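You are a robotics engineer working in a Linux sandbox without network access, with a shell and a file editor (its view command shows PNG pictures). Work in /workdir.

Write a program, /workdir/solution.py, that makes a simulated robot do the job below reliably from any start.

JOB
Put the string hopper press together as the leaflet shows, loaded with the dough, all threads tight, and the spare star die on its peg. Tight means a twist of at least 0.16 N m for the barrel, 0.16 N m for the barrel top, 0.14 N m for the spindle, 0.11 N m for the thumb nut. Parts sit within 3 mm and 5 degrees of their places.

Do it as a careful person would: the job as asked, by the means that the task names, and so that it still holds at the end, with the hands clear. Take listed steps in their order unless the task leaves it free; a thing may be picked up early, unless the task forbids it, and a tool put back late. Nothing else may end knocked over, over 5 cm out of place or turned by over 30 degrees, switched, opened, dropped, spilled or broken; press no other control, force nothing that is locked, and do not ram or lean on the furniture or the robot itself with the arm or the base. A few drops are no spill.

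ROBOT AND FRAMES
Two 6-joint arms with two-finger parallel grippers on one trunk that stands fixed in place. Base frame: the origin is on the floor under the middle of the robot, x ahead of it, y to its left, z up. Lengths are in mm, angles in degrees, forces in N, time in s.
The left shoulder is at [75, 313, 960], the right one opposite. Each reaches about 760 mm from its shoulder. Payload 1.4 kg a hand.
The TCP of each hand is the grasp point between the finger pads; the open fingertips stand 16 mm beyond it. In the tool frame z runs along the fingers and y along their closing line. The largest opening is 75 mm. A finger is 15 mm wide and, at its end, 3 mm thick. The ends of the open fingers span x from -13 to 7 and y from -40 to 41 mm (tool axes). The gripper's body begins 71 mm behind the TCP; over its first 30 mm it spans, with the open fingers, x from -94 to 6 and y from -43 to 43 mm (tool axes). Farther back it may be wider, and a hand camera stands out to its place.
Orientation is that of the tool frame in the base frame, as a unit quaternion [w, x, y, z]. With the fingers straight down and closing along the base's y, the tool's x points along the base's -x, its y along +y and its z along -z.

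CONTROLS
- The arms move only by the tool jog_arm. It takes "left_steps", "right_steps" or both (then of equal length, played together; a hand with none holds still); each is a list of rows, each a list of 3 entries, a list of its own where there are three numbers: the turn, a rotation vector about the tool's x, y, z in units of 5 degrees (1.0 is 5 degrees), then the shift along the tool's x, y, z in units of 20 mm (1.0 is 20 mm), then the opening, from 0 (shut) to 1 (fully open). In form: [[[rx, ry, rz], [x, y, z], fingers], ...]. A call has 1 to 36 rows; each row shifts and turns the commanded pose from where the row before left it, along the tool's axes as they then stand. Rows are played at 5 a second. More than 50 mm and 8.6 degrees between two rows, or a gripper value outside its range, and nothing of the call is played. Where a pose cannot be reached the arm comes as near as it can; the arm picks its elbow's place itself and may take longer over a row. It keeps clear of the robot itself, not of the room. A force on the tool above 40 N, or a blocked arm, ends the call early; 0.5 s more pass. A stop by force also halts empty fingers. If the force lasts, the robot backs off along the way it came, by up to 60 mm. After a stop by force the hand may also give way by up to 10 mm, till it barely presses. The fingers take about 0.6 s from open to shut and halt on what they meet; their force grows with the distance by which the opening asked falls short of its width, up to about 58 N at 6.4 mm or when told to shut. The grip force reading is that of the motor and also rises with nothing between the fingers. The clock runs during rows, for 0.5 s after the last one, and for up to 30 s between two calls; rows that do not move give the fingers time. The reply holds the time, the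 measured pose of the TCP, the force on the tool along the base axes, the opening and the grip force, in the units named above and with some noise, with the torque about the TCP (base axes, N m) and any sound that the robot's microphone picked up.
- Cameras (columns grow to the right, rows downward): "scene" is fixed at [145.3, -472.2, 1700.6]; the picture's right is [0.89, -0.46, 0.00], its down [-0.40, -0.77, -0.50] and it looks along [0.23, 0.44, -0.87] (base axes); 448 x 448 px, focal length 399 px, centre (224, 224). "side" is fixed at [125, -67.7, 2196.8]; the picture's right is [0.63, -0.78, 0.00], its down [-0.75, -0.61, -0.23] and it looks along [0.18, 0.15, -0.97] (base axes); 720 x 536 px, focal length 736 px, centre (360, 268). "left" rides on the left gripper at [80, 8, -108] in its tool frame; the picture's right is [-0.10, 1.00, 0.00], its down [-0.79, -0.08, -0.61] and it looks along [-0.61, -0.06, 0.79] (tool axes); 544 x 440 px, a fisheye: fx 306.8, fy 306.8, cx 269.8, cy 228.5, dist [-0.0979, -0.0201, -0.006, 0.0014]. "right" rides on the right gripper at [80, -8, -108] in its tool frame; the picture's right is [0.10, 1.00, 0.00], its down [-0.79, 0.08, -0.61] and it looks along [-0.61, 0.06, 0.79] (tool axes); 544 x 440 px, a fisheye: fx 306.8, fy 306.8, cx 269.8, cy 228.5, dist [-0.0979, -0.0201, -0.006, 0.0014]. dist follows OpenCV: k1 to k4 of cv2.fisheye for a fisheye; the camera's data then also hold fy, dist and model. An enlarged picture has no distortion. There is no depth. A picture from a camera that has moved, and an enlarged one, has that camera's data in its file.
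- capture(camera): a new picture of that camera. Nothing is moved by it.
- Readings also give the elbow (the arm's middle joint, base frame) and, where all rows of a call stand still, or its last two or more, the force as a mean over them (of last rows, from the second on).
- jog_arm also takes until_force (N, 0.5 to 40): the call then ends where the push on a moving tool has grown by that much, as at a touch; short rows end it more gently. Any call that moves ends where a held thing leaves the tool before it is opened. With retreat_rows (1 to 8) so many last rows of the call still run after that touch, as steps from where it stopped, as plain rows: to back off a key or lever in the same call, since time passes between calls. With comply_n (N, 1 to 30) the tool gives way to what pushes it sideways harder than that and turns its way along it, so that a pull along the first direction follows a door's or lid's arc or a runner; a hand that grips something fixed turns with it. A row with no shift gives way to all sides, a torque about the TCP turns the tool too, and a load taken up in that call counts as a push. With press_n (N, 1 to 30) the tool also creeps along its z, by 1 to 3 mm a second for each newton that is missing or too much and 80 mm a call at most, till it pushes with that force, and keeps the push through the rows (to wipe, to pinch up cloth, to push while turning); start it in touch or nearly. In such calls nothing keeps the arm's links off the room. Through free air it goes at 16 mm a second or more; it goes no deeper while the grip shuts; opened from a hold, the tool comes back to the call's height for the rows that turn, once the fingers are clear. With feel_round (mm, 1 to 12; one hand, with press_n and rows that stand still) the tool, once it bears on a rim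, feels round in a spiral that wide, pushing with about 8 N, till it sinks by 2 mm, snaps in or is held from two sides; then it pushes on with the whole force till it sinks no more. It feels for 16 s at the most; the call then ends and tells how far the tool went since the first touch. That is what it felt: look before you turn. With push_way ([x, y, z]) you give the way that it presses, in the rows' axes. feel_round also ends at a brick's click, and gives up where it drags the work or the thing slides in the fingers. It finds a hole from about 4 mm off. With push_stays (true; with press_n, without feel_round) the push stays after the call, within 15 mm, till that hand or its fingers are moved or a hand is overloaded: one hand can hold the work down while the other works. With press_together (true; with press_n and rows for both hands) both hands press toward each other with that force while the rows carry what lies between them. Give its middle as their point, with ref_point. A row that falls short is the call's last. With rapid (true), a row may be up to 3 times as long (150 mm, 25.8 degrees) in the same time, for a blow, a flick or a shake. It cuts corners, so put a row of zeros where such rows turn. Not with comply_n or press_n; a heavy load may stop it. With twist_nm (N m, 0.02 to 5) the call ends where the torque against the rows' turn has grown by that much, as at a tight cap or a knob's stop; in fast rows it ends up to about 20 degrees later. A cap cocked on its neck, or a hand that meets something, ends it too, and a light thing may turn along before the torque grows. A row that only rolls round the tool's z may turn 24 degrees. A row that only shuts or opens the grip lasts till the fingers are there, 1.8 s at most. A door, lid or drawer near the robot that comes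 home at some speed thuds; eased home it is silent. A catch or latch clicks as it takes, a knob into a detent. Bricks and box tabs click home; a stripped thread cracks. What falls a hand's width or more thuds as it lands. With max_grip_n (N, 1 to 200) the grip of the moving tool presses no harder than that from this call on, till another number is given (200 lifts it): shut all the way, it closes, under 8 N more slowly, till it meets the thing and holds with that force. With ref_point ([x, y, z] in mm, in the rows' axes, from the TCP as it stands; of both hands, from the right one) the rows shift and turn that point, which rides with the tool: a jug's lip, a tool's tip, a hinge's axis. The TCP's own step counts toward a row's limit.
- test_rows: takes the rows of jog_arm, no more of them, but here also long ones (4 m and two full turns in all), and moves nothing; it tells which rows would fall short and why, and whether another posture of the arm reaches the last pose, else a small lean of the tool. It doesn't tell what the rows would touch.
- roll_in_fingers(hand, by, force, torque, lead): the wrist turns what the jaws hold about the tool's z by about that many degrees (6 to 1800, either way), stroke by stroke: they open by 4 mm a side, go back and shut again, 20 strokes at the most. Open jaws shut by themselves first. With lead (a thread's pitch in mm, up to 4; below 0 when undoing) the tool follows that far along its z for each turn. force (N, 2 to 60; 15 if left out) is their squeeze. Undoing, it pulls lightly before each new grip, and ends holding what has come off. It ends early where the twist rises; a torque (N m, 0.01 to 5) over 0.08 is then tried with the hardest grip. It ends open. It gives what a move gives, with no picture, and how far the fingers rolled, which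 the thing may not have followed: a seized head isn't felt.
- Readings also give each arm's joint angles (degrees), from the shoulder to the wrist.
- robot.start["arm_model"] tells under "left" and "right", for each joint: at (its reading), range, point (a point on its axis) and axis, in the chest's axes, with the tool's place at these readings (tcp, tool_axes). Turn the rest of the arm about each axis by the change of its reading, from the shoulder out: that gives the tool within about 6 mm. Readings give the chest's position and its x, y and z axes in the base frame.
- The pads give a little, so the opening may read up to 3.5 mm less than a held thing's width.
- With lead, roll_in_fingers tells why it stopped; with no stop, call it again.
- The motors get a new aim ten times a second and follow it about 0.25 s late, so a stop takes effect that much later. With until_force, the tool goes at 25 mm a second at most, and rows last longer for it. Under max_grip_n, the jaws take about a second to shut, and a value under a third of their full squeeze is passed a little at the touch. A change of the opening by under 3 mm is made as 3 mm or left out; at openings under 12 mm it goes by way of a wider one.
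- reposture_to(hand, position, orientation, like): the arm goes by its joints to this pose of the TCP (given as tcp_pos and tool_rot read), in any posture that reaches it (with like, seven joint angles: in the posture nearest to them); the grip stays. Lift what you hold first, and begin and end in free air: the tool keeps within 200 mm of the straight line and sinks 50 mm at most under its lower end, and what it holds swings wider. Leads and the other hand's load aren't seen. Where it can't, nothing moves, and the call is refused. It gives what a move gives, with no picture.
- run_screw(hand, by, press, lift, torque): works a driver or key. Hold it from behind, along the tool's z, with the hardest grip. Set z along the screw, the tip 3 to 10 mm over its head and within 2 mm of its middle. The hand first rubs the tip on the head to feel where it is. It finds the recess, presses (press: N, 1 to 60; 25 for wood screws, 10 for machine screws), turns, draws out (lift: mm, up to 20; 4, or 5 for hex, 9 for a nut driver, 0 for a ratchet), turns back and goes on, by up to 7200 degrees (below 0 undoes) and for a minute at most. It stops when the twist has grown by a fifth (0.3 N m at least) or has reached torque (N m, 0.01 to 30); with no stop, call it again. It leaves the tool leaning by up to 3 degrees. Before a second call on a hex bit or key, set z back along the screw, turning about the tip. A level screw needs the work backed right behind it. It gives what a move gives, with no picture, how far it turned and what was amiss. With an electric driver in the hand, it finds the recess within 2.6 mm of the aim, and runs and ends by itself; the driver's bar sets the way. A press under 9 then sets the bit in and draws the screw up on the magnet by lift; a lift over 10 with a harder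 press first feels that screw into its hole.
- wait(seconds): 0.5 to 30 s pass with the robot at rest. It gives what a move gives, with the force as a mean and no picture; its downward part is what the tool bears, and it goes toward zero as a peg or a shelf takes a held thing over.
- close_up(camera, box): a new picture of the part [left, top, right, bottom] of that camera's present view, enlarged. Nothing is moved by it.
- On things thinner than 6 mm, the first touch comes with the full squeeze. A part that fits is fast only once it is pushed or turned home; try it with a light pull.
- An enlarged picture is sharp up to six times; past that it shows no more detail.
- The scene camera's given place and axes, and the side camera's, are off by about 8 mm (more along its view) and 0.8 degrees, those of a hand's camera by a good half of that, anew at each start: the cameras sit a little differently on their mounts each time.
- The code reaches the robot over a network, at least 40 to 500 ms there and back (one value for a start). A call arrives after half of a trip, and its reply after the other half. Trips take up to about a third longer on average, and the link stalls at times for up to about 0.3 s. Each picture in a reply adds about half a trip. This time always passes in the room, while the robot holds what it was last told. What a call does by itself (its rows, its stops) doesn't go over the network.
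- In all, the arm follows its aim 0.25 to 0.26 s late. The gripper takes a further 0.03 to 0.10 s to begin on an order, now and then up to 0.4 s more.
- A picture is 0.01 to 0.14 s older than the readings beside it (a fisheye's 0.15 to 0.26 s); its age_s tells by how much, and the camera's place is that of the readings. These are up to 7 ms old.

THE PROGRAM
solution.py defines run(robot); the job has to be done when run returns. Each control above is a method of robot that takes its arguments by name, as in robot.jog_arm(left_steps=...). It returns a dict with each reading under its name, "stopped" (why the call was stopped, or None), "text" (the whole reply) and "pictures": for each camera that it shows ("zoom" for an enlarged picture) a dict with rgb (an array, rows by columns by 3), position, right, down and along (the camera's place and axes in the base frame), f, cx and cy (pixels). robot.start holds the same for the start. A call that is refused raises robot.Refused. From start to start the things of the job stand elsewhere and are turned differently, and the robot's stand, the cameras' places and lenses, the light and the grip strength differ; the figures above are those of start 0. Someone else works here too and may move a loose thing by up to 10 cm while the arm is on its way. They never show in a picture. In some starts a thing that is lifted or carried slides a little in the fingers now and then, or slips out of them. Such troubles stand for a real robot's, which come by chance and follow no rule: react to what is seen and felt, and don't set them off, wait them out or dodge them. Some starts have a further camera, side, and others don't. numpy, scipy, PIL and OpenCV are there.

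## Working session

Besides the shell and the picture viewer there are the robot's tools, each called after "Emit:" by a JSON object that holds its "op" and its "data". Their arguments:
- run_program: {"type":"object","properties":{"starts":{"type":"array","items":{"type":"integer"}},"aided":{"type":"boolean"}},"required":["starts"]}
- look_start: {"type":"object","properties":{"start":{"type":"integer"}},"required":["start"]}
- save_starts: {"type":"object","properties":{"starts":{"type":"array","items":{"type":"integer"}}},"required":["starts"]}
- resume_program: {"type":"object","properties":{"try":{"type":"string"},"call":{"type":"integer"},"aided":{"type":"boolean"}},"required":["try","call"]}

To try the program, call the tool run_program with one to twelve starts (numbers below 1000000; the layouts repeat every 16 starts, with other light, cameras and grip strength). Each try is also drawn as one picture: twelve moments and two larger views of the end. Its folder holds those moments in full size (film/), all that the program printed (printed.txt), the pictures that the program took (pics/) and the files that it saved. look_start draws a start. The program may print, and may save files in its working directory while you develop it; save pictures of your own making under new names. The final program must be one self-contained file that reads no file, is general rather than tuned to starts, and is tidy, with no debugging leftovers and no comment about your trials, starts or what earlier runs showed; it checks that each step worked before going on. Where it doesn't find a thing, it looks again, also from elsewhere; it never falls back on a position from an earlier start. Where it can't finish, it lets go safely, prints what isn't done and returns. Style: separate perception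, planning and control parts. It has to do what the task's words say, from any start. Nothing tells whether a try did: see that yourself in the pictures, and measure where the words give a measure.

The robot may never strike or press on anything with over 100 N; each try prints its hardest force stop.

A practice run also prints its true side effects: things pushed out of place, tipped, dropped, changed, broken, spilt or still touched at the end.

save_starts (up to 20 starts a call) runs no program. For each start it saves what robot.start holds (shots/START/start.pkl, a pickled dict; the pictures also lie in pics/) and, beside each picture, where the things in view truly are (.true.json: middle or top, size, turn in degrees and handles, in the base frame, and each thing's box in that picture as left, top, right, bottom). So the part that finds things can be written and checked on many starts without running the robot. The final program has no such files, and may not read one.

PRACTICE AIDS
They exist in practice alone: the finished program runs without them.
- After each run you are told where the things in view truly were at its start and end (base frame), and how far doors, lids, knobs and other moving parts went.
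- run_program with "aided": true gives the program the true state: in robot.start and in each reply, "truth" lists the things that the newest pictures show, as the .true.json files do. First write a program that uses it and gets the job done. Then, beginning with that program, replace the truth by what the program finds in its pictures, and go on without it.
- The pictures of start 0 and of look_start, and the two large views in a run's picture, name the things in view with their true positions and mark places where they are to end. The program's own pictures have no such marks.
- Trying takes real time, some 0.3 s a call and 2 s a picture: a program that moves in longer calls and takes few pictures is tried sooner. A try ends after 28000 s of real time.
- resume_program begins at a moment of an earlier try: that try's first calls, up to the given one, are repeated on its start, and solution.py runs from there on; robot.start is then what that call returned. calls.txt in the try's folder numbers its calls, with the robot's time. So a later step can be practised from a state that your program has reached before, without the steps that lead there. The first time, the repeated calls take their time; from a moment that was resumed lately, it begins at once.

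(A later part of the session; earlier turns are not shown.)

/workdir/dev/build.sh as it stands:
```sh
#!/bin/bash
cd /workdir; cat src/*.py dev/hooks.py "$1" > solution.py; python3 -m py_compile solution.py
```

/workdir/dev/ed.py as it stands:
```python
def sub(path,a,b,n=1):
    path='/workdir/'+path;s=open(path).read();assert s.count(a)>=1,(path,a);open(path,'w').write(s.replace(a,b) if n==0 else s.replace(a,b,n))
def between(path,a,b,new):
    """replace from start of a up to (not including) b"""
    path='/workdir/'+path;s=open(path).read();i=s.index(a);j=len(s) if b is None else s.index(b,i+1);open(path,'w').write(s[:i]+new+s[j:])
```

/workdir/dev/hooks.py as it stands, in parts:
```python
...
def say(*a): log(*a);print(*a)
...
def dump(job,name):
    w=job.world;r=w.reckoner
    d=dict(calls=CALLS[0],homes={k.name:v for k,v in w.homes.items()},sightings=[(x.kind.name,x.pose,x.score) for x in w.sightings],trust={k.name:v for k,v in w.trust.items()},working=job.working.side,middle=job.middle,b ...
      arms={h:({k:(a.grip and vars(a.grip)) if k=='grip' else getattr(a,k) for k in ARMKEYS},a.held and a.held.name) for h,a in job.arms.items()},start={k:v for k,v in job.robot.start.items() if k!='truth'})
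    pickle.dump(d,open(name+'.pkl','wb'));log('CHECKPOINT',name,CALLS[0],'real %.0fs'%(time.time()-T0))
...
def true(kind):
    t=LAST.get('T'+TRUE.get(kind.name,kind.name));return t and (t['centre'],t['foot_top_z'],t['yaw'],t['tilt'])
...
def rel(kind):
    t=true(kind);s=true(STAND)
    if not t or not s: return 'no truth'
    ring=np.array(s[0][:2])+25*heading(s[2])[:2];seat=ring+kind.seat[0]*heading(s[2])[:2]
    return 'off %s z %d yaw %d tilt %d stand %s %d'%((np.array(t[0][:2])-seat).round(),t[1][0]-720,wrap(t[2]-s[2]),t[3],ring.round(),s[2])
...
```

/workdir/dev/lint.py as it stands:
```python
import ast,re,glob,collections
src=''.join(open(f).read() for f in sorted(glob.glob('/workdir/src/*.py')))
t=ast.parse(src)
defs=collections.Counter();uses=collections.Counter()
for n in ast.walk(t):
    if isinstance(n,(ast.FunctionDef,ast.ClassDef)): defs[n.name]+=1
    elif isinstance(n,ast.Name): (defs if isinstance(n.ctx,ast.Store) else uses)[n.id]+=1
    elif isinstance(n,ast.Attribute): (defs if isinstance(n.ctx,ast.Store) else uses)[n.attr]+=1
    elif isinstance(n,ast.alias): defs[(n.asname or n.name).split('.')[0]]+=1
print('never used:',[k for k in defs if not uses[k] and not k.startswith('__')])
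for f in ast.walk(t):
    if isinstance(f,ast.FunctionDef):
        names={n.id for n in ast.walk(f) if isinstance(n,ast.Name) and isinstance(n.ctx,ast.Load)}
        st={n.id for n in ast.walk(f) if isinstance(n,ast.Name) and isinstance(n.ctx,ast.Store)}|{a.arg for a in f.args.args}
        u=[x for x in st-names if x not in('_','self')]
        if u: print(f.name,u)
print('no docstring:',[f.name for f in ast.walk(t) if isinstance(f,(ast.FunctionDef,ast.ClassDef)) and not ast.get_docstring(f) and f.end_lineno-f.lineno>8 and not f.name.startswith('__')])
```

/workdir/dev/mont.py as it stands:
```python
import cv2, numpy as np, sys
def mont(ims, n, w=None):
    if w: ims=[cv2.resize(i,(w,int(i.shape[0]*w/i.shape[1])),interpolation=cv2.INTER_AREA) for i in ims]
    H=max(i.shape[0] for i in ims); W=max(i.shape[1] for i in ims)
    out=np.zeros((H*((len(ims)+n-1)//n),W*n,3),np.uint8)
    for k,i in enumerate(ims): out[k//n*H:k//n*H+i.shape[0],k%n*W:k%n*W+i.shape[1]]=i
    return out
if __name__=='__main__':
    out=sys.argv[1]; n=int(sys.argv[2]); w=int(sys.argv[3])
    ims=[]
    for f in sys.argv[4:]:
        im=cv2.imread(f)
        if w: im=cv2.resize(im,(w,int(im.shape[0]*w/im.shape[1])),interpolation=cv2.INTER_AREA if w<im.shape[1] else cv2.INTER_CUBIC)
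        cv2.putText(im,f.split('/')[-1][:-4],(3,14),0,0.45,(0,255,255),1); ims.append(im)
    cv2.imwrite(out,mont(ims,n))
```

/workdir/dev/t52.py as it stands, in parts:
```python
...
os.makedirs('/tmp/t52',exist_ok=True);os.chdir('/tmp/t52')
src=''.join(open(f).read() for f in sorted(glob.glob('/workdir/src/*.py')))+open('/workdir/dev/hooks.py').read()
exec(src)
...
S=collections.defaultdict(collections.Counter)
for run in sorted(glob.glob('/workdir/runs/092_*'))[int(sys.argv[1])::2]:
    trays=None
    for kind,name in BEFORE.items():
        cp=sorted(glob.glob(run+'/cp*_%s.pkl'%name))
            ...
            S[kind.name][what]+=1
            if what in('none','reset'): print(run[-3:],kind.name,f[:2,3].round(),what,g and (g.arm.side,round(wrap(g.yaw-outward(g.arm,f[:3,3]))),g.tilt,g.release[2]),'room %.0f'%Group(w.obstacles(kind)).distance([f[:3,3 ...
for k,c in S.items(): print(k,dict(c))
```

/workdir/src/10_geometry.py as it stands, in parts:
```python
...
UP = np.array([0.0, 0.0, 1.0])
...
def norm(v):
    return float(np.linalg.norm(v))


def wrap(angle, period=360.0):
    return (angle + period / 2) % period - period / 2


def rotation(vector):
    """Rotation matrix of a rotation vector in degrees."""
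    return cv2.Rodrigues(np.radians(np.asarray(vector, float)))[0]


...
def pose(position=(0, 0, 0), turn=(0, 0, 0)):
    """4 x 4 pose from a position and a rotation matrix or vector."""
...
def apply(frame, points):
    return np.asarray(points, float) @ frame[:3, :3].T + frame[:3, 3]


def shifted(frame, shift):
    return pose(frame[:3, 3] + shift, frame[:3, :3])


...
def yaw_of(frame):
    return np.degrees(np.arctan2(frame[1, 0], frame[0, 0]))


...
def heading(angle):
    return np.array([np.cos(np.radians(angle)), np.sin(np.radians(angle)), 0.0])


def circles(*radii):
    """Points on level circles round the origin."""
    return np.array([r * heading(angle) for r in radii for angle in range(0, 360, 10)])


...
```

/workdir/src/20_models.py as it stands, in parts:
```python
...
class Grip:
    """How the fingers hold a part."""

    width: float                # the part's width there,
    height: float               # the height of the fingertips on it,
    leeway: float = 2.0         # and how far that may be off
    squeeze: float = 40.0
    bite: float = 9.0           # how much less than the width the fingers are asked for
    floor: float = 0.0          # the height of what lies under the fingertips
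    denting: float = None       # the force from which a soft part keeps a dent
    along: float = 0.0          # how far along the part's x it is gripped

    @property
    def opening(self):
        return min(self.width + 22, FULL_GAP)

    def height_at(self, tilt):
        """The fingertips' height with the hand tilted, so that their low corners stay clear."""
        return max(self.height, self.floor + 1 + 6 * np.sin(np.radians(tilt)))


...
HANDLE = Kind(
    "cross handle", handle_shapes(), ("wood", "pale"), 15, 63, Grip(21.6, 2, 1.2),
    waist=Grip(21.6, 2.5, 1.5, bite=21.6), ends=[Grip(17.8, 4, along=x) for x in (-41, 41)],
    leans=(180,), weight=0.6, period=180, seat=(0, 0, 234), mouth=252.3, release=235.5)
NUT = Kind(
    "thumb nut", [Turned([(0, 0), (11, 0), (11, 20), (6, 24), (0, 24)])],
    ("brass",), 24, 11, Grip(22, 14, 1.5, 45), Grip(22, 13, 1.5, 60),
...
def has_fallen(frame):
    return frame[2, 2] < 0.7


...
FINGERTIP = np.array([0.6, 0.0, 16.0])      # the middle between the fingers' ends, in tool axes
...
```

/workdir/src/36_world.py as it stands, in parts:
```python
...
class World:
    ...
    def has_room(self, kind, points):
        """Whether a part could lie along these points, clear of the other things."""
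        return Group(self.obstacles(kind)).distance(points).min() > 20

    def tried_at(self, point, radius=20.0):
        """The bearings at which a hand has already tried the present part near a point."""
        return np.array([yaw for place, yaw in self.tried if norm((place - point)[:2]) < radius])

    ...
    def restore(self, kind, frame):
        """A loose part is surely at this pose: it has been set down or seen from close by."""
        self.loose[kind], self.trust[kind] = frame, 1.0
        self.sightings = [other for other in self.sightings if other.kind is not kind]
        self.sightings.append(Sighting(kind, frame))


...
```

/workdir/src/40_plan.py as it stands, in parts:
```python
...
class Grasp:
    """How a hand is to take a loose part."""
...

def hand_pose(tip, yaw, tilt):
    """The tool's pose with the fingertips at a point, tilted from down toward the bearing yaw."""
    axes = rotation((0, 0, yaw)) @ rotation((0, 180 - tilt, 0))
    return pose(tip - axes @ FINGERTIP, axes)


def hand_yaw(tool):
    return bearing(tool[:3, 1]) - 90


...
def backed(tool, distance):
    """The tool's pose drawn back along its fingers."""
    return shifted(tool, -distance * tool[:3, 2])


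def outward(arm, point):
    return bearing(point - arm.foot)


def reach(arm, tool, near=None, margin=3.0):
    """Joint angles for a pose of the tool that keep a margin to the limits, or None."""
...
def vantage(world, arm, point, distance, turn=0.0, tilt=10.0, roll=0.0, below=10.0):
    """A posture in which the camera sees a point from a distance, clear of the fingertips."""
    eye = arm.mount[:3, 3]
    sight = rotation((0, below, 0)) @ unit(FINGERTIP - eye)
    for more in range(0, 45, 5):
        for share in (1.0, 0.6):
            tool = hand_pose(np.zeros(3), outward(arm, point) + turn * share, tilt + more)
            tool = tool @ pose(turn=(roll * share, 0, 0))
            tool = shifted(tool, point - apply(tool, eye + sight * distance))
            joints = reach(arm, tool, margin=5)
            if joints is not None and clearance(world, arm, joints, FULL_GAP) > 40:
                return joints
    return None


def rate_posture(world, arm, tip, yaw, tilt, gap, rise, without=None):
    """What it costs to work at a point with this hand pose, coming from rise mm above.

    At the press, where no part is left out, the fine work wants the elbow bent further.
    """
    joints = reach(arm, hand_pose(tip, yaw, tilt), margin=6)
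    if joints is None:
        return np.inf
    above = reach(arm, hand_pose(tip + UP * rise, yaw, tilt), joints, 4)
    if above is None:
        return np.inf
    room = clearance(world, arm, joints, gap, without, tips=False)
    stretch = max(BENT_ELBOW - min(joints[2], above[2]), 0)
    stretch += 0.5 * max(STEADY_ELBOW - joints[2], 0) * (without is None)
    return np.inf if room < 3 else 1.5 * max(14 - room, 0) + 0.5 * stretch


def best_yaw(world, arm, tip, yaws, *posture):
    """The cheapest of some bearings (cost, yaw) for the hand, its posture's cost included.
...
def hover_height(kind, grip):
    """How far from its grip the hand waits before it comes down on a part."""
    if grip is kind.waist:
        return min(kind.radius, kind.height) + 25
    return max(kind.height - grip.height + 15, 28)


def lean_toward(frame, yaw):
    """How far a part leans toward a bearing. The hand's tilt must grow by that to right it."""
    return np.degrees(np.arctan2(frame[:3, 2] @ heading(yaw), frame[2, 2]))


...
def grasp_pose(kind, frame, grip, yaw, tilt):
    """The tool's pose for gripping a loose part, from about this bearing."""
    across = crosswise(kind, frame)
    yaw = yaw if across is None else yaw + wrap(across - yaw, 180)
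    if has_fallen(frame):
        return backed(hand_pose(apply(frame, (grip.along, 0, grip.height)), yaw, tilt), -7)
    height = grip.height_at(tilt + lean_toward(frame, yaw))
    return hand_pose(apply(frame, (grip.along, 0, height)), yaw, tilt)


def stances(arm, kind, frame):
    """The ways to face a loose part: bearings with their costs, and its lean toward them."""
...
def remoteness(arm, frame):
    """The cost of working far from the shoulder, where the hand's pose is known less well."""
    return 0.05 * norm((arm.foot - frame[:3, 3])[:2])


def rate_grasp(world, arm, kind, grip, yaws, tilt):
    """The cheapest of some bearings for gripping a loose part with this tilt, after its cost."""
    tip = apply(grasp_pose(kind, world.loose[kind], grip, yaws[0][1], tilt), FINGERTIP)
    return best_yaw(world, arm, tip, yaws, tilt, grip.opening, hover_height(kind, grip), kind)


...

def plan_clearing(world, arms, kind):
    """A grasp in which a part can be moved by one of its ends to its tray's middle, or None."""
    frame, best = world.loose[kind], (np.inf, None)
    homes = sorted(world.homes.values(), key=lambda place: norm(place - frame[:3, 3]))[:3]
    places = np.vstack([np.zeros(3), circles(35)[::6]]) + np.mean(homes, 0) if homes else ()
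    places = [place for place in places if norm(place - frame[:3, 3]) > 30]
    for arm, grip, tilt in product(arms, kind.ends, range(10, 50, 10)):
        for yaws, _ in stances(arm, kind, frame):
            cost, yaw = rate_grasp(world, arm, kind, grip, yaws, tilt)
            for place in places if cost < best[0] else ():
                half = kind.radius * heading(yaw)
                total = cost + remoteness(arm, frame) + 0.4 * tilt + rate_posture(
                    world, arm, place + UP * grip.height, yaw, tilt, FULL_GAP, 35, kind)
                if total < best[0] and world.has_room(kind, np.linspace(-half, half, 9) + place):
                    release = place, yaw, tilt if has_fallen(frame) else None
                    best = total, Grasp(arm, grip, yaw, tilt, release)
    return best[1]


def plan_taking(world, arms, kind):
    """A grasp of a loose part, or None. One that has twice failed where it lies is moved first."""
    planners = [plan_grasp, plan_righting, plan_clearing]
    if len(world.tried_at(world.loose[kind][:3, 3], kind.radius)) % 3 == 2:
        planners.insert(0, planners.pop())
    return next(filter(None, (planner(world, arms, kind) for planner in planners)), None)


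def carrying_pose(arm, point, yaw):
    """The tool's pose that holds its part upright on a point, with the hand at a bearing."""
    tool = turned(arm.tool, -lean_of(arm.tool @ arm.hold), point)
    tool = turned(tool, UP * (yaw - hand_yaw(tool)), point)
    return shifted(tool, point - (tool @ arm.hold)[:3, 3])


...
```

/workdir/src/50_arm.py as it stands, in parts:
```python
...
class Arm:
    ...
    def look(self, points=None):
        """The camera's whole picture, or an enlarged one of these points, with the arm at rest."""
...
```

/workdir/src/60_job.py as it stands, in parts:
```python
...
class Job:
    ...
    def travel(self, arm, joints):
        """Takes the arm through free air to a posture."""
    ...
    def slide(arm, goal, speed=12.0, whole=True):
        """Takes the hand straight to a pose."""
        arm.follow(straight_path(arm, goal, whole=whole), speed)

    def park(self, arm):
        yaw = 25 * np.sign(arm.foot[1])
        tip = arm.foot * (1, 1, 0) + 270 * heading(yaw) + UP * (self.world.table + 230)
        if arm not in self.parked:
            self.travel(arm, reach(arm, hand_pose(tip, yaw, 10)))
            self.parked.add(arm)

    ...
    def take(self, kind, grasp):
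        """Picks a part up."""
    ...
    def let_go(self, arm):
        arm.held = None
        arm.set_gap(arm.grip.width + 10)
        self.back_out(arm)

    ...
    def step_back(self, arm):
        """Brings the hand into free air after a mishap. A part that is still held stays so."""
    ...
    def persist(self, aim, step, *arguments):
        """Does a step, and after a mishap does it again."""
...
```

```bash
cd /workdir; python3 - <<'E'
import sys;sys.path.insert(0,'/workdir/dev')
from ed import *
P='src/40_plan.py';M='src/20_models.py'
sub(M,'''    along: float = 0.0          # how far along the part's x it is gripped
''','''    along: float = 0.0          # how far along the part's x it is gripped
    roll: float = 0.0           # how far the hand leans sideways, to reach farther
''')
sub(M,'''    waist=Grip(21.6, 2.5, 1.5, bite=21.6), ends=[Grip(17.8, 4, along=x) for x in (-41, 41)],
    leans=(180,), weight''','''    waist=Grip(21.6, 2.5, 1.5, bite=21.6),
    ends=[Grip(17.8, 4 + abs(roll) / 6, 1.5, along=x, roll=roll)
          for roll in (0, -18, 18) for x in (-41, 41)],
    leans=(180,), weight''')
between(P,'def hand_pose(','def hand_yaw(','''def hand_pose(tip, yaw, tilt, roll=0.0):
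    """The tool's pose with the fingertips at a point, tilted from down toward the bearing yaw."""
    axes = rotation((0, 0, yaw)) @ rotation((0, 180 - tilt, 0)) @ rotation((roll, 0, 0))
    return pose(tip - axes @ FINGERTIP, axes)


''')
sub(P,'''            tool = hand_pose(np.zeros(3), outward(arm, point) + turn * share, tilt + more)
            tool = tool @ pose(turn=(roll * share, 0, 0))
''','''            yaw = outward(arm, point) + turn * share
            tool = hand_pose(np.zeros(3), yaw, tilt + more, roll * share)
''')
sub(P,'def rate_posture(world, arm, tip, yaw, tilt, gap, rise, without=None):','def rate_posture(world, arm, tip, yaw, tilt, gap, rise, without=None, roll=0.0):')
sub(P,'''    joints = reach(arm, hand_pose(tip, yaw, tilt), margin=6)
    if joints is None:
        return np.inf
    above = reach(arm, hand_pose(tip + UP * rise, yaw, tilt), joints, 4)
''','''    tool = hand_pose(tip, yaw, tilt, roll)
    joints = reach(arm, tool, margin=6)
    if joints is None:
        return np.inf
    above = reach(arm, shifted(tool, UP * rise), joints, 4)
''')
sub(P,'''    if has_fallen(frame):
        return backed(hand_pose(apply(frame, (grip.along, 0, grip.height)), yaw, tilt), -7)
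    height = grip.height_at(tilt + lean_toward(frame, yaw))
    return hand_pose(apply(frame, (grip.along, 0, height)), yaw, tilt)
''','''    height = grip.height if has_fallen(frame) else grip.height_at(tilt + lean_toward(frame, yaw))
    tool = hand_pose(apply(frame, (grip.along, 0, height)), yaw, tilt, grip.roll)
    return backed(tool, -7) if has_fallen(frame) else tool
''')
sub(P,'''    return best_yaw(world, arm, tip, yaws, tilt, grip.opening, hover_height(kind, grip), kind)
''','''    rise = hover_height(kind, grip)
    return best_yaw(world, arm, tip, yaws, tilt, grip.opening, rise, kind, grip.roll)
''')
between(P,'def plan_clearing(','def plan_taking(','''def plan_clearing(world, arms, kind):
    """A grasp in which a part can be moved by one of its ends to its tray's middle, or None."""
    frame, best = world.loose[kind], (np.inf, None)
    homes = sorted(world.homes.values(), key=lambda place: norm(place - frame[:3, 3]))[:3]
    places = np.vstack([np.zeros(3), circles(40)[::6]]) + np.mean(homes, 0) if homes else ()
    places = [place for place in places if norm(place - frame[:3, 3]) > 30]
    for arm, grip, tilt in product(arms, kind.ends, (10, 25, 40)):
        for yaws, _ in stances(arm, kind, frame):
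            cost, yaw = rate_grasp(world, arm, kind, grip, yaws, tilt)
            cost += remoteness(arm, frame) + 0.4 * tilt + abs(grip.roll)
            for place in places if cost < best[0] else ():
                half = kind.radius * heading(yaw)
                total = cost + rate_posture(world, arm, place + UP * 4, yaw, tilt, 60, 35, kind)
                if total < best[0] and world.has_room(kind, np.linspace(-half, half, 9) + place):
                    release = place, yaw, tilt if has_fallen(frame) else None
                    best = total, Grasp(arm, grip, yaw, tilt, release)
    return best[1]


''')
E
python3 dev/lint.py; awk 'length>100' src/*.py
sed -e "s#/workdir/runs/092_\*'))\[int(sys.argv\[1\])::2\]#/workdir/runs/092_*[69]'))#" -e "s/for kind,name in BEFORE.items():/for kind,name in [(HANDLE,'fit_spindle')]:/; s/n<8/n<14/; s/in('none','reset')/in('none','reset','end')/; s/g.tilt,g.release\[2\])/g.tilt,g.grip.along,g.grip.roll,g.release[0].round(),g.release[2])/" dev/t52.py > dev/t53.py
(timeout 560 python3 dev/t53.py 0 > /tmp/a0.txt 2>&1 & timeout 560 python3 dev/t53.py 1 > /tmp/a1.txt 2>&1; wait); cat /tmp/a0.txt /tmp/a1.txt | cut -c1-160; ls runs/092_start179/cp*
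```

```text
never used: ['run', '_']
edges ['eye']
hides ['eye']
no docstring: ['stand_shapes', 'note']
176 cross handle [ 540. -181.] reset ('right', 84, -15, 0.0, 0.0, array([386., -62., 721.]), -15) room 19 17s
179 cross handle [ 603. -140.] end ('right', 79, 10, 41, 18, array([ 529., -167.,  724.]), None) room 88 20s
179 cross handle [ 607. -241.] end ('right', 89, 10, -41, 18, array([ 529., -167.,  724.]), None) room 13 20s
179 cross handle [ 584. -206.] end ('right', 85, 10, 41, 18, array([ 529., -167.,  724.]), None) room 43 20s
179 cross handle [ 583. -222.] reset ('right', 87, 10, 0.0, 0.0, array([ 469., -191.,  720.]), 10) room 37 20s
179 cross handle [ 582. -137.] end ('right', 78, 10, 41, 18, array([ 529., -167.,  724.]), None) room 98 20s
cross handle {'ok': 22, 'reset': 2, 'end': 4}
176 cross handle [ 531. -205.] end ('right', 86, 10, -41, 0, array([ 506., -132.,  723.]), None) room 28 18s
176 cross handle [ 534. -197.] end ('right', 86, 10, 41, 0, array([ 506., -132.,  723.]), None) room 23 18s
176 cross handle [ 445. -206.] end ('right', 84, 10, 41, 0, array([ 506., -132.,  723.]), None) room 25 18s
179 cross handle [ 601. -132.] end ('right', 78, 10, 41, 18, array([ 529., -167.,  724.]), None) room 96 20s
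179 cross handle [ 496. -242.] end ('right', 88, 10, -41, 0, array([ 529., -167.,  724.]), None) room 17 20s
179 cross handle [ 591. -243.] end ('right', 89, 10, -41, 18, array([ 529., -167.,  724.]), None) room 28 21s
179 cross handle [ 598. -184.] end ('right', 83, 10, 41, 18, array([ 529., -167.,  724.]), None) room 49 21s
179 cross handle [ 499. -245.] end ('right', 88, 10, -41, 0, array([ 529., -167.,  724.]), None) room 21 20s
cross handle {'ok': 20, 'end': 8}
runs/092_start179/cp0055_prepare_.pkl
runs/092_start179/cp0075_draw_stand_near_.pkl
runs/092_start179/cp0082_take_die.pkl
runs/092_start179/cp0104_place_die.pkl
runs/092_start179/cp0105_fit_die.pkl
runs/092_start179/cp0116_take_die.pkl
runs/092_start179/cp0132_place_die.pkl
runs/092_start179/cp0133_fit_die.pkl
runs/092_start179/cp0144_take_barrel.pkl
runs/092_start179/cp0234_place_barrel.pkl
runs/092_start179/cp0361_fit_barrel.pkl
runs/092_start179/cp0382_take_dough.pkl
runs/092_start179/cp0409_take_dough.pkl
runs/092_start179/cp0447_take_dough.pkl
runs/092_start179/cp0460_place_dough.pkl
runs/092_start179/cp0461_fit_dough.pkl
runs/092_start179/cp0475_take_piston.pkl
runs/092_start179/cp0494_place_piston.pkl
runs/092_start179/cp0495_fit_piston.pkl
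runs/092_start179/cp0507_take_top.pkl
runs/092_start179/cp0525_place_top.pkl
runs/092_start179/cp0598_fit_top.pkl
runs/092_start179/cp0612_take_spindle.pkl
runs/092_start179/cp0627_place_spindle.pkl
runs/092_start179/cp0721_fit_spindle.pkl
runs/092_start179/cp0736_take_handle.pkl
runs/092_start179/cp0790_place_handle.pkl
runs/092_start179/cp0791_fit_handle.pkl
runs/092_start179/cp0802_take_nut.pkl
runs/092_start179/cp0830_place_nut.pkl
runs/092_start179/cp0986_fit_nut.pkl
```

```bash
cd /workdir; python3 - <<'E'
import sys;sys.path.insert(0,'/workdir/dev')
from ed import *
between('src/40_plan.py','def plan_taking(','def carrying_pose(','''def plan_taking(world, arms, kind):
    """A grasp of a loose part, or None. One that has twice failed where it lies is moved first."""
    frame, planners = world.loose[kind], [plan_grasp, plan_righting]
    failing = len(world.tried_at(frame[:3, 3], kind.radius)) % 3 == 2
    planners.insert(0 if failing else 2 if has_fallen(frame) else 1, plan_clearing)
    return next(filter(None, (planner(world, arms, kind) for planner in planners)), None)


''')
E
cat > dev/x72.py <<'E'
@guarded
def run(robot):
    job=restore(robot,'/workdir/runs/092_start179/cp0721_fit_spindle.pkl');w=job.world;arm=job.arms['right']
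    old=w.loose[HANDLE].copy()
    for _ in range(4):
        try:
            yaw=yaw_of(w.loose[HANDLE]);yaw=90+wrap(yaw-90,180)
            job.take(HANDLE,Grasp(arm,HANDLE.ends[0],yaw,10));break
        except Trouble as t: say(t);job.step_back(arm)
    goal=hand_pose(np.array([600,-175.,w.table+14]),yaw,10,18)
    job.travel(arm,reach(arm,shifted(goal,UP*25)));job.slide(arm,goal);job.let_go(arm)
    job.parked.clear();job.park(arm);arm.look();say('laid',true(HANDLE))
    del w.homes[HANDLE];w.restore(HANDLE,old);w.tried.clear()
    dump(job,'cp%04d_fit_moved'%CALLS[0])
    try: job.persist('to fit the handle',job.fit,HANDLE)
    except Trouble as t: say('Stopped',t)
    say('calls',CALLS[0],rel(HANDLE))
ATTEMPTS=7
E
dev/build.sh dev/x72.py
```

```text
(no output)
```

Emit:
{"op": "resume_program", "data": {"try": "092_start179", "call": 721, "aided": true}}

```text
start 179: the program ran to its end; ended at 2064 s after 210 calls; force stops 0; side effects: none; picture: runs/094_start179/film.png
truly, at the start (base frame, mm): press stand middle [533.0, 50.0, 761.0], turned -33.0 degrees; brass die middle [496.0, 263.0, 735.0], turned -86.0 degrees; star die middle [488.0, 367.0, 735.0], turned -86.0 degrees; dough roll middle [564.0, 280.0, 751.0], turned -79.0 degrees; piston middle [434.0, -164.0, 736.0], turned -88.0 degrees; cross handle middle [511.0, -210.0, 731.0], turned -88.0 degrees; barrel middle [589.0, -157.0, 765.0], turned -88.0 degrees; barrel top middle [652.0, 296.0, 742.0], turned -42.0 degrees; spindle middle [594.0, -262.0, 769.0], turned -88.0 degrees; thumb nut middle [439.0, -269.0, 736.0], turned -88.0 degrees; yellow t-shirt middle [582.0, 650.0, 742.0], its own corners (two of the hem, then the upper outer ends) [[531.0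, 626.0, 723.0], [586.0, 656.0, 722.0], [615.0, 588.0, 721.0], [538.0, 765.0, 721.0]], the middle of its top edge [628.0, 685.0, 722.0], 22% lying open; parts tray middle [556.0, 328.0, 727.0], turned -86.0 degrees
truly, at the end (base frame, mm): press stand middle [460.0, 28.0, 761.0], turned -38.0 degrees; brass die middle [480.0, 13.0, 800.0], turned -115.0 degrees; star die middle [410.0, 68.0, 741.0], turned -128.0 degrees; dough roll middle [479.0, 13.0, 829.0], turned 100.0 degrees; piston middle [481.0, 13.0, 868.0], turned -72.0 degrees; cross handle middle [501.0, -190.0, 731.0], turned -93.0 degrees; barrel middle [480.0, 12.0, 831.0], turned -29.0 degrees; barrel top middle [480.0, 12.0, 880.0], turned -35.0 degrees; spindle middle [480.0, 12.0, 927.0], turned -28.0 degrees; thumb nut middle [439.0, -268.0, 736.0], turned -88.0 degrees; parts tray middle [556.0, 327.0, 727.0], turned -86.0 degrees; parts tray middle [512.0, -220.0, 733.0], turned -88.0 degrees
laid ([573.0, -162.0, 731.0], [724.0, 739.0], -92.0, 0)
Attempt 1 to fit the handle failed: the cross handle is not as it was.
Attempt 2 to fit the handle failed: the cross handle is not as it was.
Attempt 3 to fit the handle failed: the cross handle is not to be seen.
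Attempt 4 to fit the handle failed: the cross handle is not in its seat.
Attempt 5 to fit the handle failed: the cross handle is not to be seen.
Attempt 6 to fit the handle failed: the cross handle is not in its seat.
Attempt 7 to fit the handle failed: the cross handle is out of reach where it seems to be.
Stopped it was not possible to fit the handle
calls 931 off [  21. -203.] z 4 yaw -55 tilt 0 stand [480.  13.] -38
```

```bash
cd /workdir; grep -E "WATCH|TROUBLE|CLAIMS" runs/094_start179/dev.log | grep -v "TROUBLE fit\|step_back" | cut -c1-170; ls runs/094_start179/v*.jpg | tr '\n' ' ' | sed 's#runs/094_start179/##g'
```

```text
[739] WATCH take cross handle  off [  29. -224.] z 19 yaw -50 tilt 0 stand [480.  13.] -38 
[753] TROUBLE take cross handle the cross handle is not as it was ([573.0, -162.0, 731.0], [724.0, 739.0], -92.0, 0)
[759] CLAIMS cross handle 0.71(36) thumb nut 0.77(34)
[760] CLAIMS examine cross handle 0.22 lean 0 bearing 0 at [681. 402. 722.] ([573.0, -162.0, 731.0], [724.0, 739.0], -92.0, 0)
[763] CLAIMS cross handle 0.40(37) thumb nut 0.67(36)
[764] CLAIMS examine cross handle 0.97 lean 0 bearing 0 at [ 595. -135.  727.] ([573.0, -162.0, 731.0], [724.0, 739.0], -92.0, 0)
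[764] WATCH locate cross handle  off [  93. -175.] z 4 yaw -54 tilt 0 stand [480.  13.] -38 
[764] WATCH plan_taking cross handle right along -41 lean 0 grasp 73 10 release [ 529. -167.  724.] 75 None
[779] WATCH take cross handle  off [  95. -175.] z 17 yaw -58 tilt 12 stand [480.  13.] -38 
[785] WATCH put_back cross handle  off [  21. -203.] z 4 yaw -55 tilt 0 stand [480.  13.] -38 
[791] TROUBLE take cross handle the cross handle is not as it was ([501.0, -190.0, 731.0], [724.0, 739.0], -93.0, 0)
[797] CLAIMS cross handle 0.25(36) thumb nut 0.72(35)
[798] CLAIMS examine cross handle 0.22 lean 0 bearing 0 at [677. 391. 723.] ([501.0, -190.0, 731.0], [724.0, 739.0], -93.0, 0)
[801] CLAIMS cross handle 0.22(606) thumb nut 0.60(36)
[804] CLAIMS cross handle 0.34(503) thumb nut 0.69(35)
[805] CLAIMS examine cross handle 0.22 lean 0 bearing 0 at [677. 391. 723.] ([501.0, -190.0, 731.0], [724.0, 739.0], -93.0, 0)
[808] CLAIMS cross handle 0.22(606) thumb nut 0.70(36)
[811] CLAIMS cross handle 0.22(606) thumb nut 0.69(39)
[812] CLAIMS examine cross handle False ([501.0, -190.0, 731.0], [724.0, 739.0], -93.0, 0)
[817] CLAIMS thumb nut 0.69(39)
[820] CLAIMS thumb nut 0.69(39)
[823] CLAIMS thumb nut 0.69(39)
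[826] CLAIMS thumb nut 0.69(39)
[829] CLAIMS thumb nut 0.69(39)
[829] TROUBLE locate cross handle the cross handle is not to be seen ([501.0, -190.0, 731.0], [724.0, 739.0], -93.0, 0)
[839] TROUBLE confirm cross handle the cross handle is not in its seat ([501.0, -190.0, 731.0], [724.0, 739.0], -93.0, 0)
[847] CLAIMS cross handle 0.29(37) thumb nut 0.71(36)
[848] CLAIMS examine cross handle 0.21 lean 178 bearing 0 at [683. 411. 723.] ([501.0, -190.0, 731.0], [724.0, 739.0], -93.0, 0)
[851] CLAIMS cross handle 0.21(627) thumb nut 0.72(36)
[854] CLAIMS cross handle 0.21(627) thumb nut 0.71(35)
[857] CLAIMS cross handle 0.21(67) thumb nut 0.72(36)
[858] CLAIMS examine cross handle 0.21 lean 178 bearing 0 at [683. 411. 723.] ([501.0, -190.0, 731.0], [724.0, 739.0], -93.0, 0)
[861] CLAIMS cross handle 0.21(627) thumb nut 0.70(38)
[862] CLAIMS examine cross handle False ([501.0, -190.0, 731.0], [724.0, 739.0], -93.0, 0)
[867] CLAIMS thumb nut 0.70(38)
[870] CLAIMS thumb nut 0.70(38)
[873] CLAIMS thumb nut 0.70(38)
[876] CLAIMS thumb nut 0.70(38)
[879] CLAIMS thumb nut 0.70(38)
[879] TROUBLE locate cross handle the cross handle is not to be seen ([501.0, -190.0, 731.0], [724.0, 739.0], -93.0, 0)
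[889] TROUBLE confirm cross handle the cross handle is not in its seat ([501.0, -190.0, 731.0], [724.0, 739.0], -93.0, 0)
[897] CLAIMS thumb nut 0.76(36)
[900] CLAIMS thumb nut 0.66(36)
[903] CLAIMS cross handle 0.21(505) thumb nut 0.69(35)
[904] CLAIMS examine cross handle False ([501.0, -190.0, 731.0], [724.0, 739.0], -93.0, 0)
[907] CLAIMS cross handle 0.21(798) thumb nut 0.72(36)
[908] CLAIMS examine cross handle False ([501.0, -190.0, 731.0], [724.0, 739.0], -93.0, 0)
[911] CLAIMS thumb nut 0.72(38)
[916] CLAIMS thumb nut 0.72(38)
[919] CLAIMS thumb nut 0.72(38)
[922] CLAIMS thumb nut 0.72(38) cross handle 0.22(108)
[925] CLAIMS thumb nut 0.72(38) cross handle 0.22(108)
[928] CLAIMS cross handle 0.22(108) thumb nut 0.72(38)
[928] WATCH locate cross handle  off [  21. -203.] z 4 yaw -55 tilt 0 stand [480.  13.] -38 
[928] WATCH plan_taking none cross handle
v0727.jpg v0734.jpg v0737.jpg v0752.jpg v0753.jpg v0760.jpg v0764.jpg v0767.jpg v0773.jpg v0777.jpg v0789.jpg v0791.jpg v0798.jpg v0805.jpg v0833.jpg v0836.jpg v0839.jpg v0848.jpg v0858.jpg v0883.jpg v0886.jpg v0889.jpg 
```

```bash
cd /workdir; grep -E '^\[(78[5-9]|79[0-8])\]' runs/094_start179/dev.log | sed -E 's/lag.*gap/gap/; s/ sd .*//' | cut -c1-130 | grep -v "TEXT reposture" | awk '!/fit_in_depth/ || $5>0.4' ; ls runs/094_start179/pics | grep png | tr '\n' ' ' | cut -c1-900
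```

```text
[785] r follow<slide t1732 tip [ 530.8 -213.5  761. ] gap 28.1 0.1 f [ 2.9  1.4 -3.3] m [-0.01, -0.04, -0.05]
[785] WATCH put_back cross handle  off [  21. -203.] z 4 yaw -55 tilt 0 stand [480.  13.] -38 
[786] r relax<travel t1734 tip [ 530.6 -213.6  761.1] gap 28.1 0.1 f [-6.6 -0.1 -0.5] m [0.03, -0.03, -0.05]
[787] r follow<travel t1738 tip [ 527.6 -166.   757.2] gap 43.0 0.1 f [0.5 0.2 1.8] m [-0.08, 0.07, -0.04]
[789] r LOOK t1740 tip [ 527.5 -166.   756.9] gap 43.0 0.0 f [-0.   0.3  1.8] m [-0.04, 0.06, -0.02]
[789] fit fit_in_depth sup 0.99 d [-0.2  -0.1   0.09 -0.15  0.02 -0.25]
[789] fit fit_in_depth sup 0.75 d [-0.21  0.14 -0.06 -0.14  0.01 -0.25]
[789] fit fit_in_depth sup 0.75 d [-0.21  0.14 -0.06 -0.14  0.02 -0.25]
[789] fit fit_in_depth sup 0.74 d [-0.21  0.14 -0.05 -0.14  0.02 -0.25]
[789] fit fit_in_depth sup 0.75 d [-0.21  0.13 -0.05 -0.14  0.02 -0.25]
[789] fit fit_in_depth sup 0.75 d [-0.21  0.13 -0.05 -0.14  0.02 -0.25]
[791] r LOOK t1743 tip [ 527.3 -166.1  756.7] gap 43.0 0.0 f [0.2 0.2 1.8] m [-0.07, 0.05, -0.04]
[791] fit fit_in_depth sup 0.98 d [-0.26 -0.26  0.23 -0.06  0.01 -0.13]
[791] fit fit_in_depth sup 0.84 d [-0.32 -0.11  0.12 -0.09 -0.01 -0.05]
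[791] fit fit_in_depth sup 0.84 d [-0.26 -2.13  0.47 -0.02 -0.02 -0.14]
[791] fit fit_in_depth sup 0.77 d [-0.51  9.44 -1.09  0.02 -0.01  0.15]
[791] fit fit_in_depth sup 0.50 d [ 10.22 -32.47  29.3   -0.15  -0.02  -0.82]
[791] fit fit_in_depth sup 0.61 d [ -0.07  35.02 -10.14  -0.    -0.01  -0.34]
[791] TROUBLE take cross handle the cross handle is not as it was ([501.0, -190.0, 731.0], [724.0, 739.0], -93.0, 0)
[791] TROUBLE fit cross handle the cross handle is not as it was ([501.0, -190.0, 731.0], [724.0, 739.0], -93.0, 0)
[792] r relax<step_back t1747 tip [ 527.5 -166.1  756. ] gap 43.0 0.1 f [-0.9  0.4 -0.2] m [-0.01, 0.02, -0.01]
[793] r set_gap<step_back t1749 tip [ 527.4 -165.8  756. ] gap 53.1 0.0 f [ 0.2  0.2 -0.5] m [-0.02, 0.0, -0.01]
[794] r follow<slide t1752 tip [ 527.2 -186.8  774. ] gap 53.1 0.0 f [-0.2  0.9 -3.6] m [0.0, -0.04, -0.02]
[794] WATCH step_back None  None 
[795] r relax<travel t1753 tip [ 526.5 -186.7  774.1] gap 53.1 0.1 f [-6.3  1.1 -0.1] m [-0.03, -0.04, 0.0]
[796] r follow<travel t1758 tip [ 448.5 -214.   961. ] gap 75.0 0.2 f [-2.2 -1.2 -3. ] m [0.07, -0.06, 0.03]
[797] CLAIMS cross handle 0.25(36) thumb nut 0.72(35)
[798] CLAIMS examine cross handle 0.22 lean 0 bearing 0 at [677. 391. 723.] ([501.0, -190.0, 731.0], [724.0, 739.0], -93.0, 0)
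792_zoom.png 800_zoom.png 803_zoom.png 813_right.png 818_zoom.png 819_zoom.png 826_right.png 827_zoom.png 830_right.png 831_zoom.png 834_zoom.png 840_zoom.png 844_zoom.png 855_zoom.png 857_zoom.png 864_right.png 865_zoom.png 869_right.png 872_right.png 873_zoom.png 876_right.png 879_right.png 880_zoom.png 885_left.png 888_left.png 891_left.png 894_left.png 897_left.png 901_zoom.png 904_zoom.png 907_zoom.png 916_right.png 917_zoom.png 920_right.png 923_right.png 926_right.png 927_zoom.png 930_right.png 931_zoom.png 936_left.png 939_left.png 942_left.png 945_left.png 948_left.png 952_zoom.png 955_zoom.png 959_zoom.png 967_right.png 970_right.png 973_right.png 974_zoom.png 977_right.png 978_zoom.png 981_right.png 986_left.png 989_left.png 992_left.png 995_left.png 998_left.png 
```

```bash
cd /workdir; grep -n '"dark"' src/*.py; sed -n '/^def colour_classes/,/^class/p;/COLOURS/,+22p' src/30_fit.py | head -70; grep -n "def colour" -A22 src/30_fit.py; python3 dev/mont.py /tmp/m.jpg 3 620 runs/094_start179/pics/{857_zoom,864_right,865_zoom}.png
```

```text
src/30_fit.py:114:                "dark": dark}
src/36_world.py:88:        return ramp(view.tint(points, "green", "dark").mean(), 0.2, 0.5) if len(points) > 7 else 1
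116:    def colour(self, *names):
117-        return np.max([self.classes[name] for name in names], 0).astype(np.float32)
118-
119-    def tint(self, points, *names):
120-        """How much the picture shows one of these colour classes at each of some points."""
121-        return pick_pixels(self.colour(*names), self.project(points))[:, 0]
122-
123-    def stencil(self, *names):
124-        """The same view, with these colour classes white and all else black."""
125-        view = copy(self)
126-        view.rgb, view.smoothed = np.dstack([200 * self.colour(*names)] * 3), {}
127-        return view
128-
129-    @cached_property
130-    def blind(self):
131-        """The pixels in which the hand or what it holds is in the way."""
132-        size = (self.width // 6, self.height // 6)
133-        pixels = (np.stack(np.meshgrid(*map(np.arange, size)), -1).reshape(-1, 2) + 0.5) * 6
134-        hidden = Group(self.screens).hides(self.eye + 400 * self.rays(pixels), self.eye)
135-        mask = cv2.dilate(hidden.reshape(size[::-1]).astype(np.float32), np.ones((2, 2)))
136-        return cv2.resize(mask, (self.width, self.height))
137-
138-    def silhouette(self, body):
```

View /tmp/m.jpg

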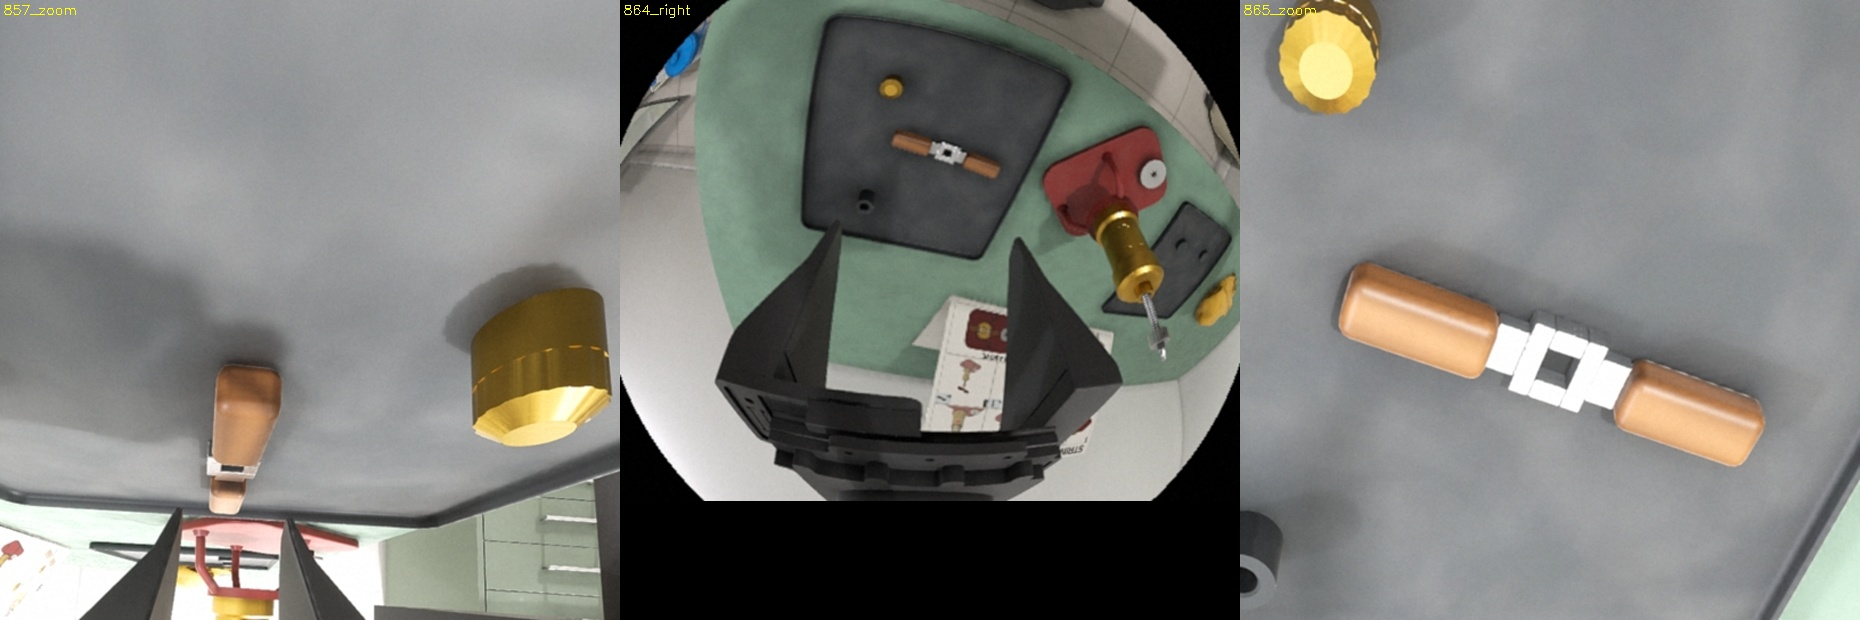

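```bash
cd /workdir; sed -n 88,115p src/30_fit.py; cat dev/t34.py | head -40
```

```text
        """Colours at these pixels, with the dark tones stretched."""
        if blur not in self.smoothed:
            tones = 100 * np.log(self.rgb.astype(np.float32) + 60)
            self.smoothed[blur] = cv2.GaussianBlur(tones, (0, 0), blur)
        return pick_pixels(self.smoothed[blur], pixels)

    @cached_property
    def classes(self):
        """How much each pixel belongs to each colour class, from 0 to 1.

        Polished steel may be dim, but is still brighter than the tray round it.
        """
        rgb = cv2.GaussianBlur(self.rgb.astype(np.float32), (0, 0), 0.8) + 4
        hue, saturation, value = cv2.split(cv2.cvtColor(rgb, cv2.COLOR_RGB2HSV))
        hue = wrap(hue)
        green = ramp(rgb[..., 1] / np.maximum(rgb[..., 0], rgb[..., 2]), 1.04, 1.10)
        grey = ramp(saturation, 0.34, 0.24) * (1 - green)
        dark = ramp(saturation, 0.45, 0.35) * ramp(value, 150, 120)
        tray, size = dark * grey * ramp(value, 20, 30) + 1e-3, (int(0.2 * self.f),) * 2
        backdrop = np.clip(cv2.blur(value * tray, size) / cv2.blur(tray, size), 52, 74)
        return {"green": green * ramp(value, 35, 55),
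                "red": ramp(abs(hue - 3), 15, 9) * ramp(saturation, 0.32, 0.45),
                "wood": ramp(abs(hue - 22), 15, 10) * ramp(saturation, 0.3, 0.4),
                "brass": ramp(abs(hue - 43), 22, 15) * ramp(saturation, 0.36, 0.5),
                "pale": grey * ramp(value, 100, 135),
                "steel": grey * ramp(value / backdrop, 1.35, 1.8),
                "dark": dark}

from core import *
KINDS={k.name:k for k in (STAND,*PARTS)}
def looks(run):
    f=open(f'/workdir/runs/{run}/looks.pkl','rb');L={}
    while True:
        try: r=pickle.load(f)
        except EOFError: break
        L[r['n']]=r
    return L
def picture(run,r):
    for p in sorted(glob.glob(f'/workdir/runs/{run}/pics/*.json')):
        d=json.load(open(p))
        if 'position' in d and np.allclose(d['position'],r['position'],atol=0.06) and abs(d['f']-r['f'])<0.1 and np.allclose([d['cx']-.5,d['cy']-.5],r['centre'],atol=.1):
            d['rgb']=cv2.imread(p[:-5]+'.png')[...,::-1].copy();v=View(d,r['pose']);v.screens=[Group(hand_shapes(r['gap']),r['tool'])];return v
if __name__=='__main__':
    run='063_start36';L=looks(run);ims=[]
    for n in (99,102,103,112,113,123):
        r=L[n];v=picture(run,r);t=time.time()
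        found=sorted(search(v,STAR_DIE,r['stand'][2,3],True),key=lambda x:-x[0])
        print(n,'%.1fs'%(time.time()-t),[('%.2f'%s,round(norm(lean_of(f))),round(bearing(f[:3,2])),f[:3,3].round().tolist()) for s,f in found[:4]])
        if found: cv2.imwrite(f'/tmp/o{n}.jpg',overlay(v,[Group(STAR_DIE.shapes,found[0][1])]))
```

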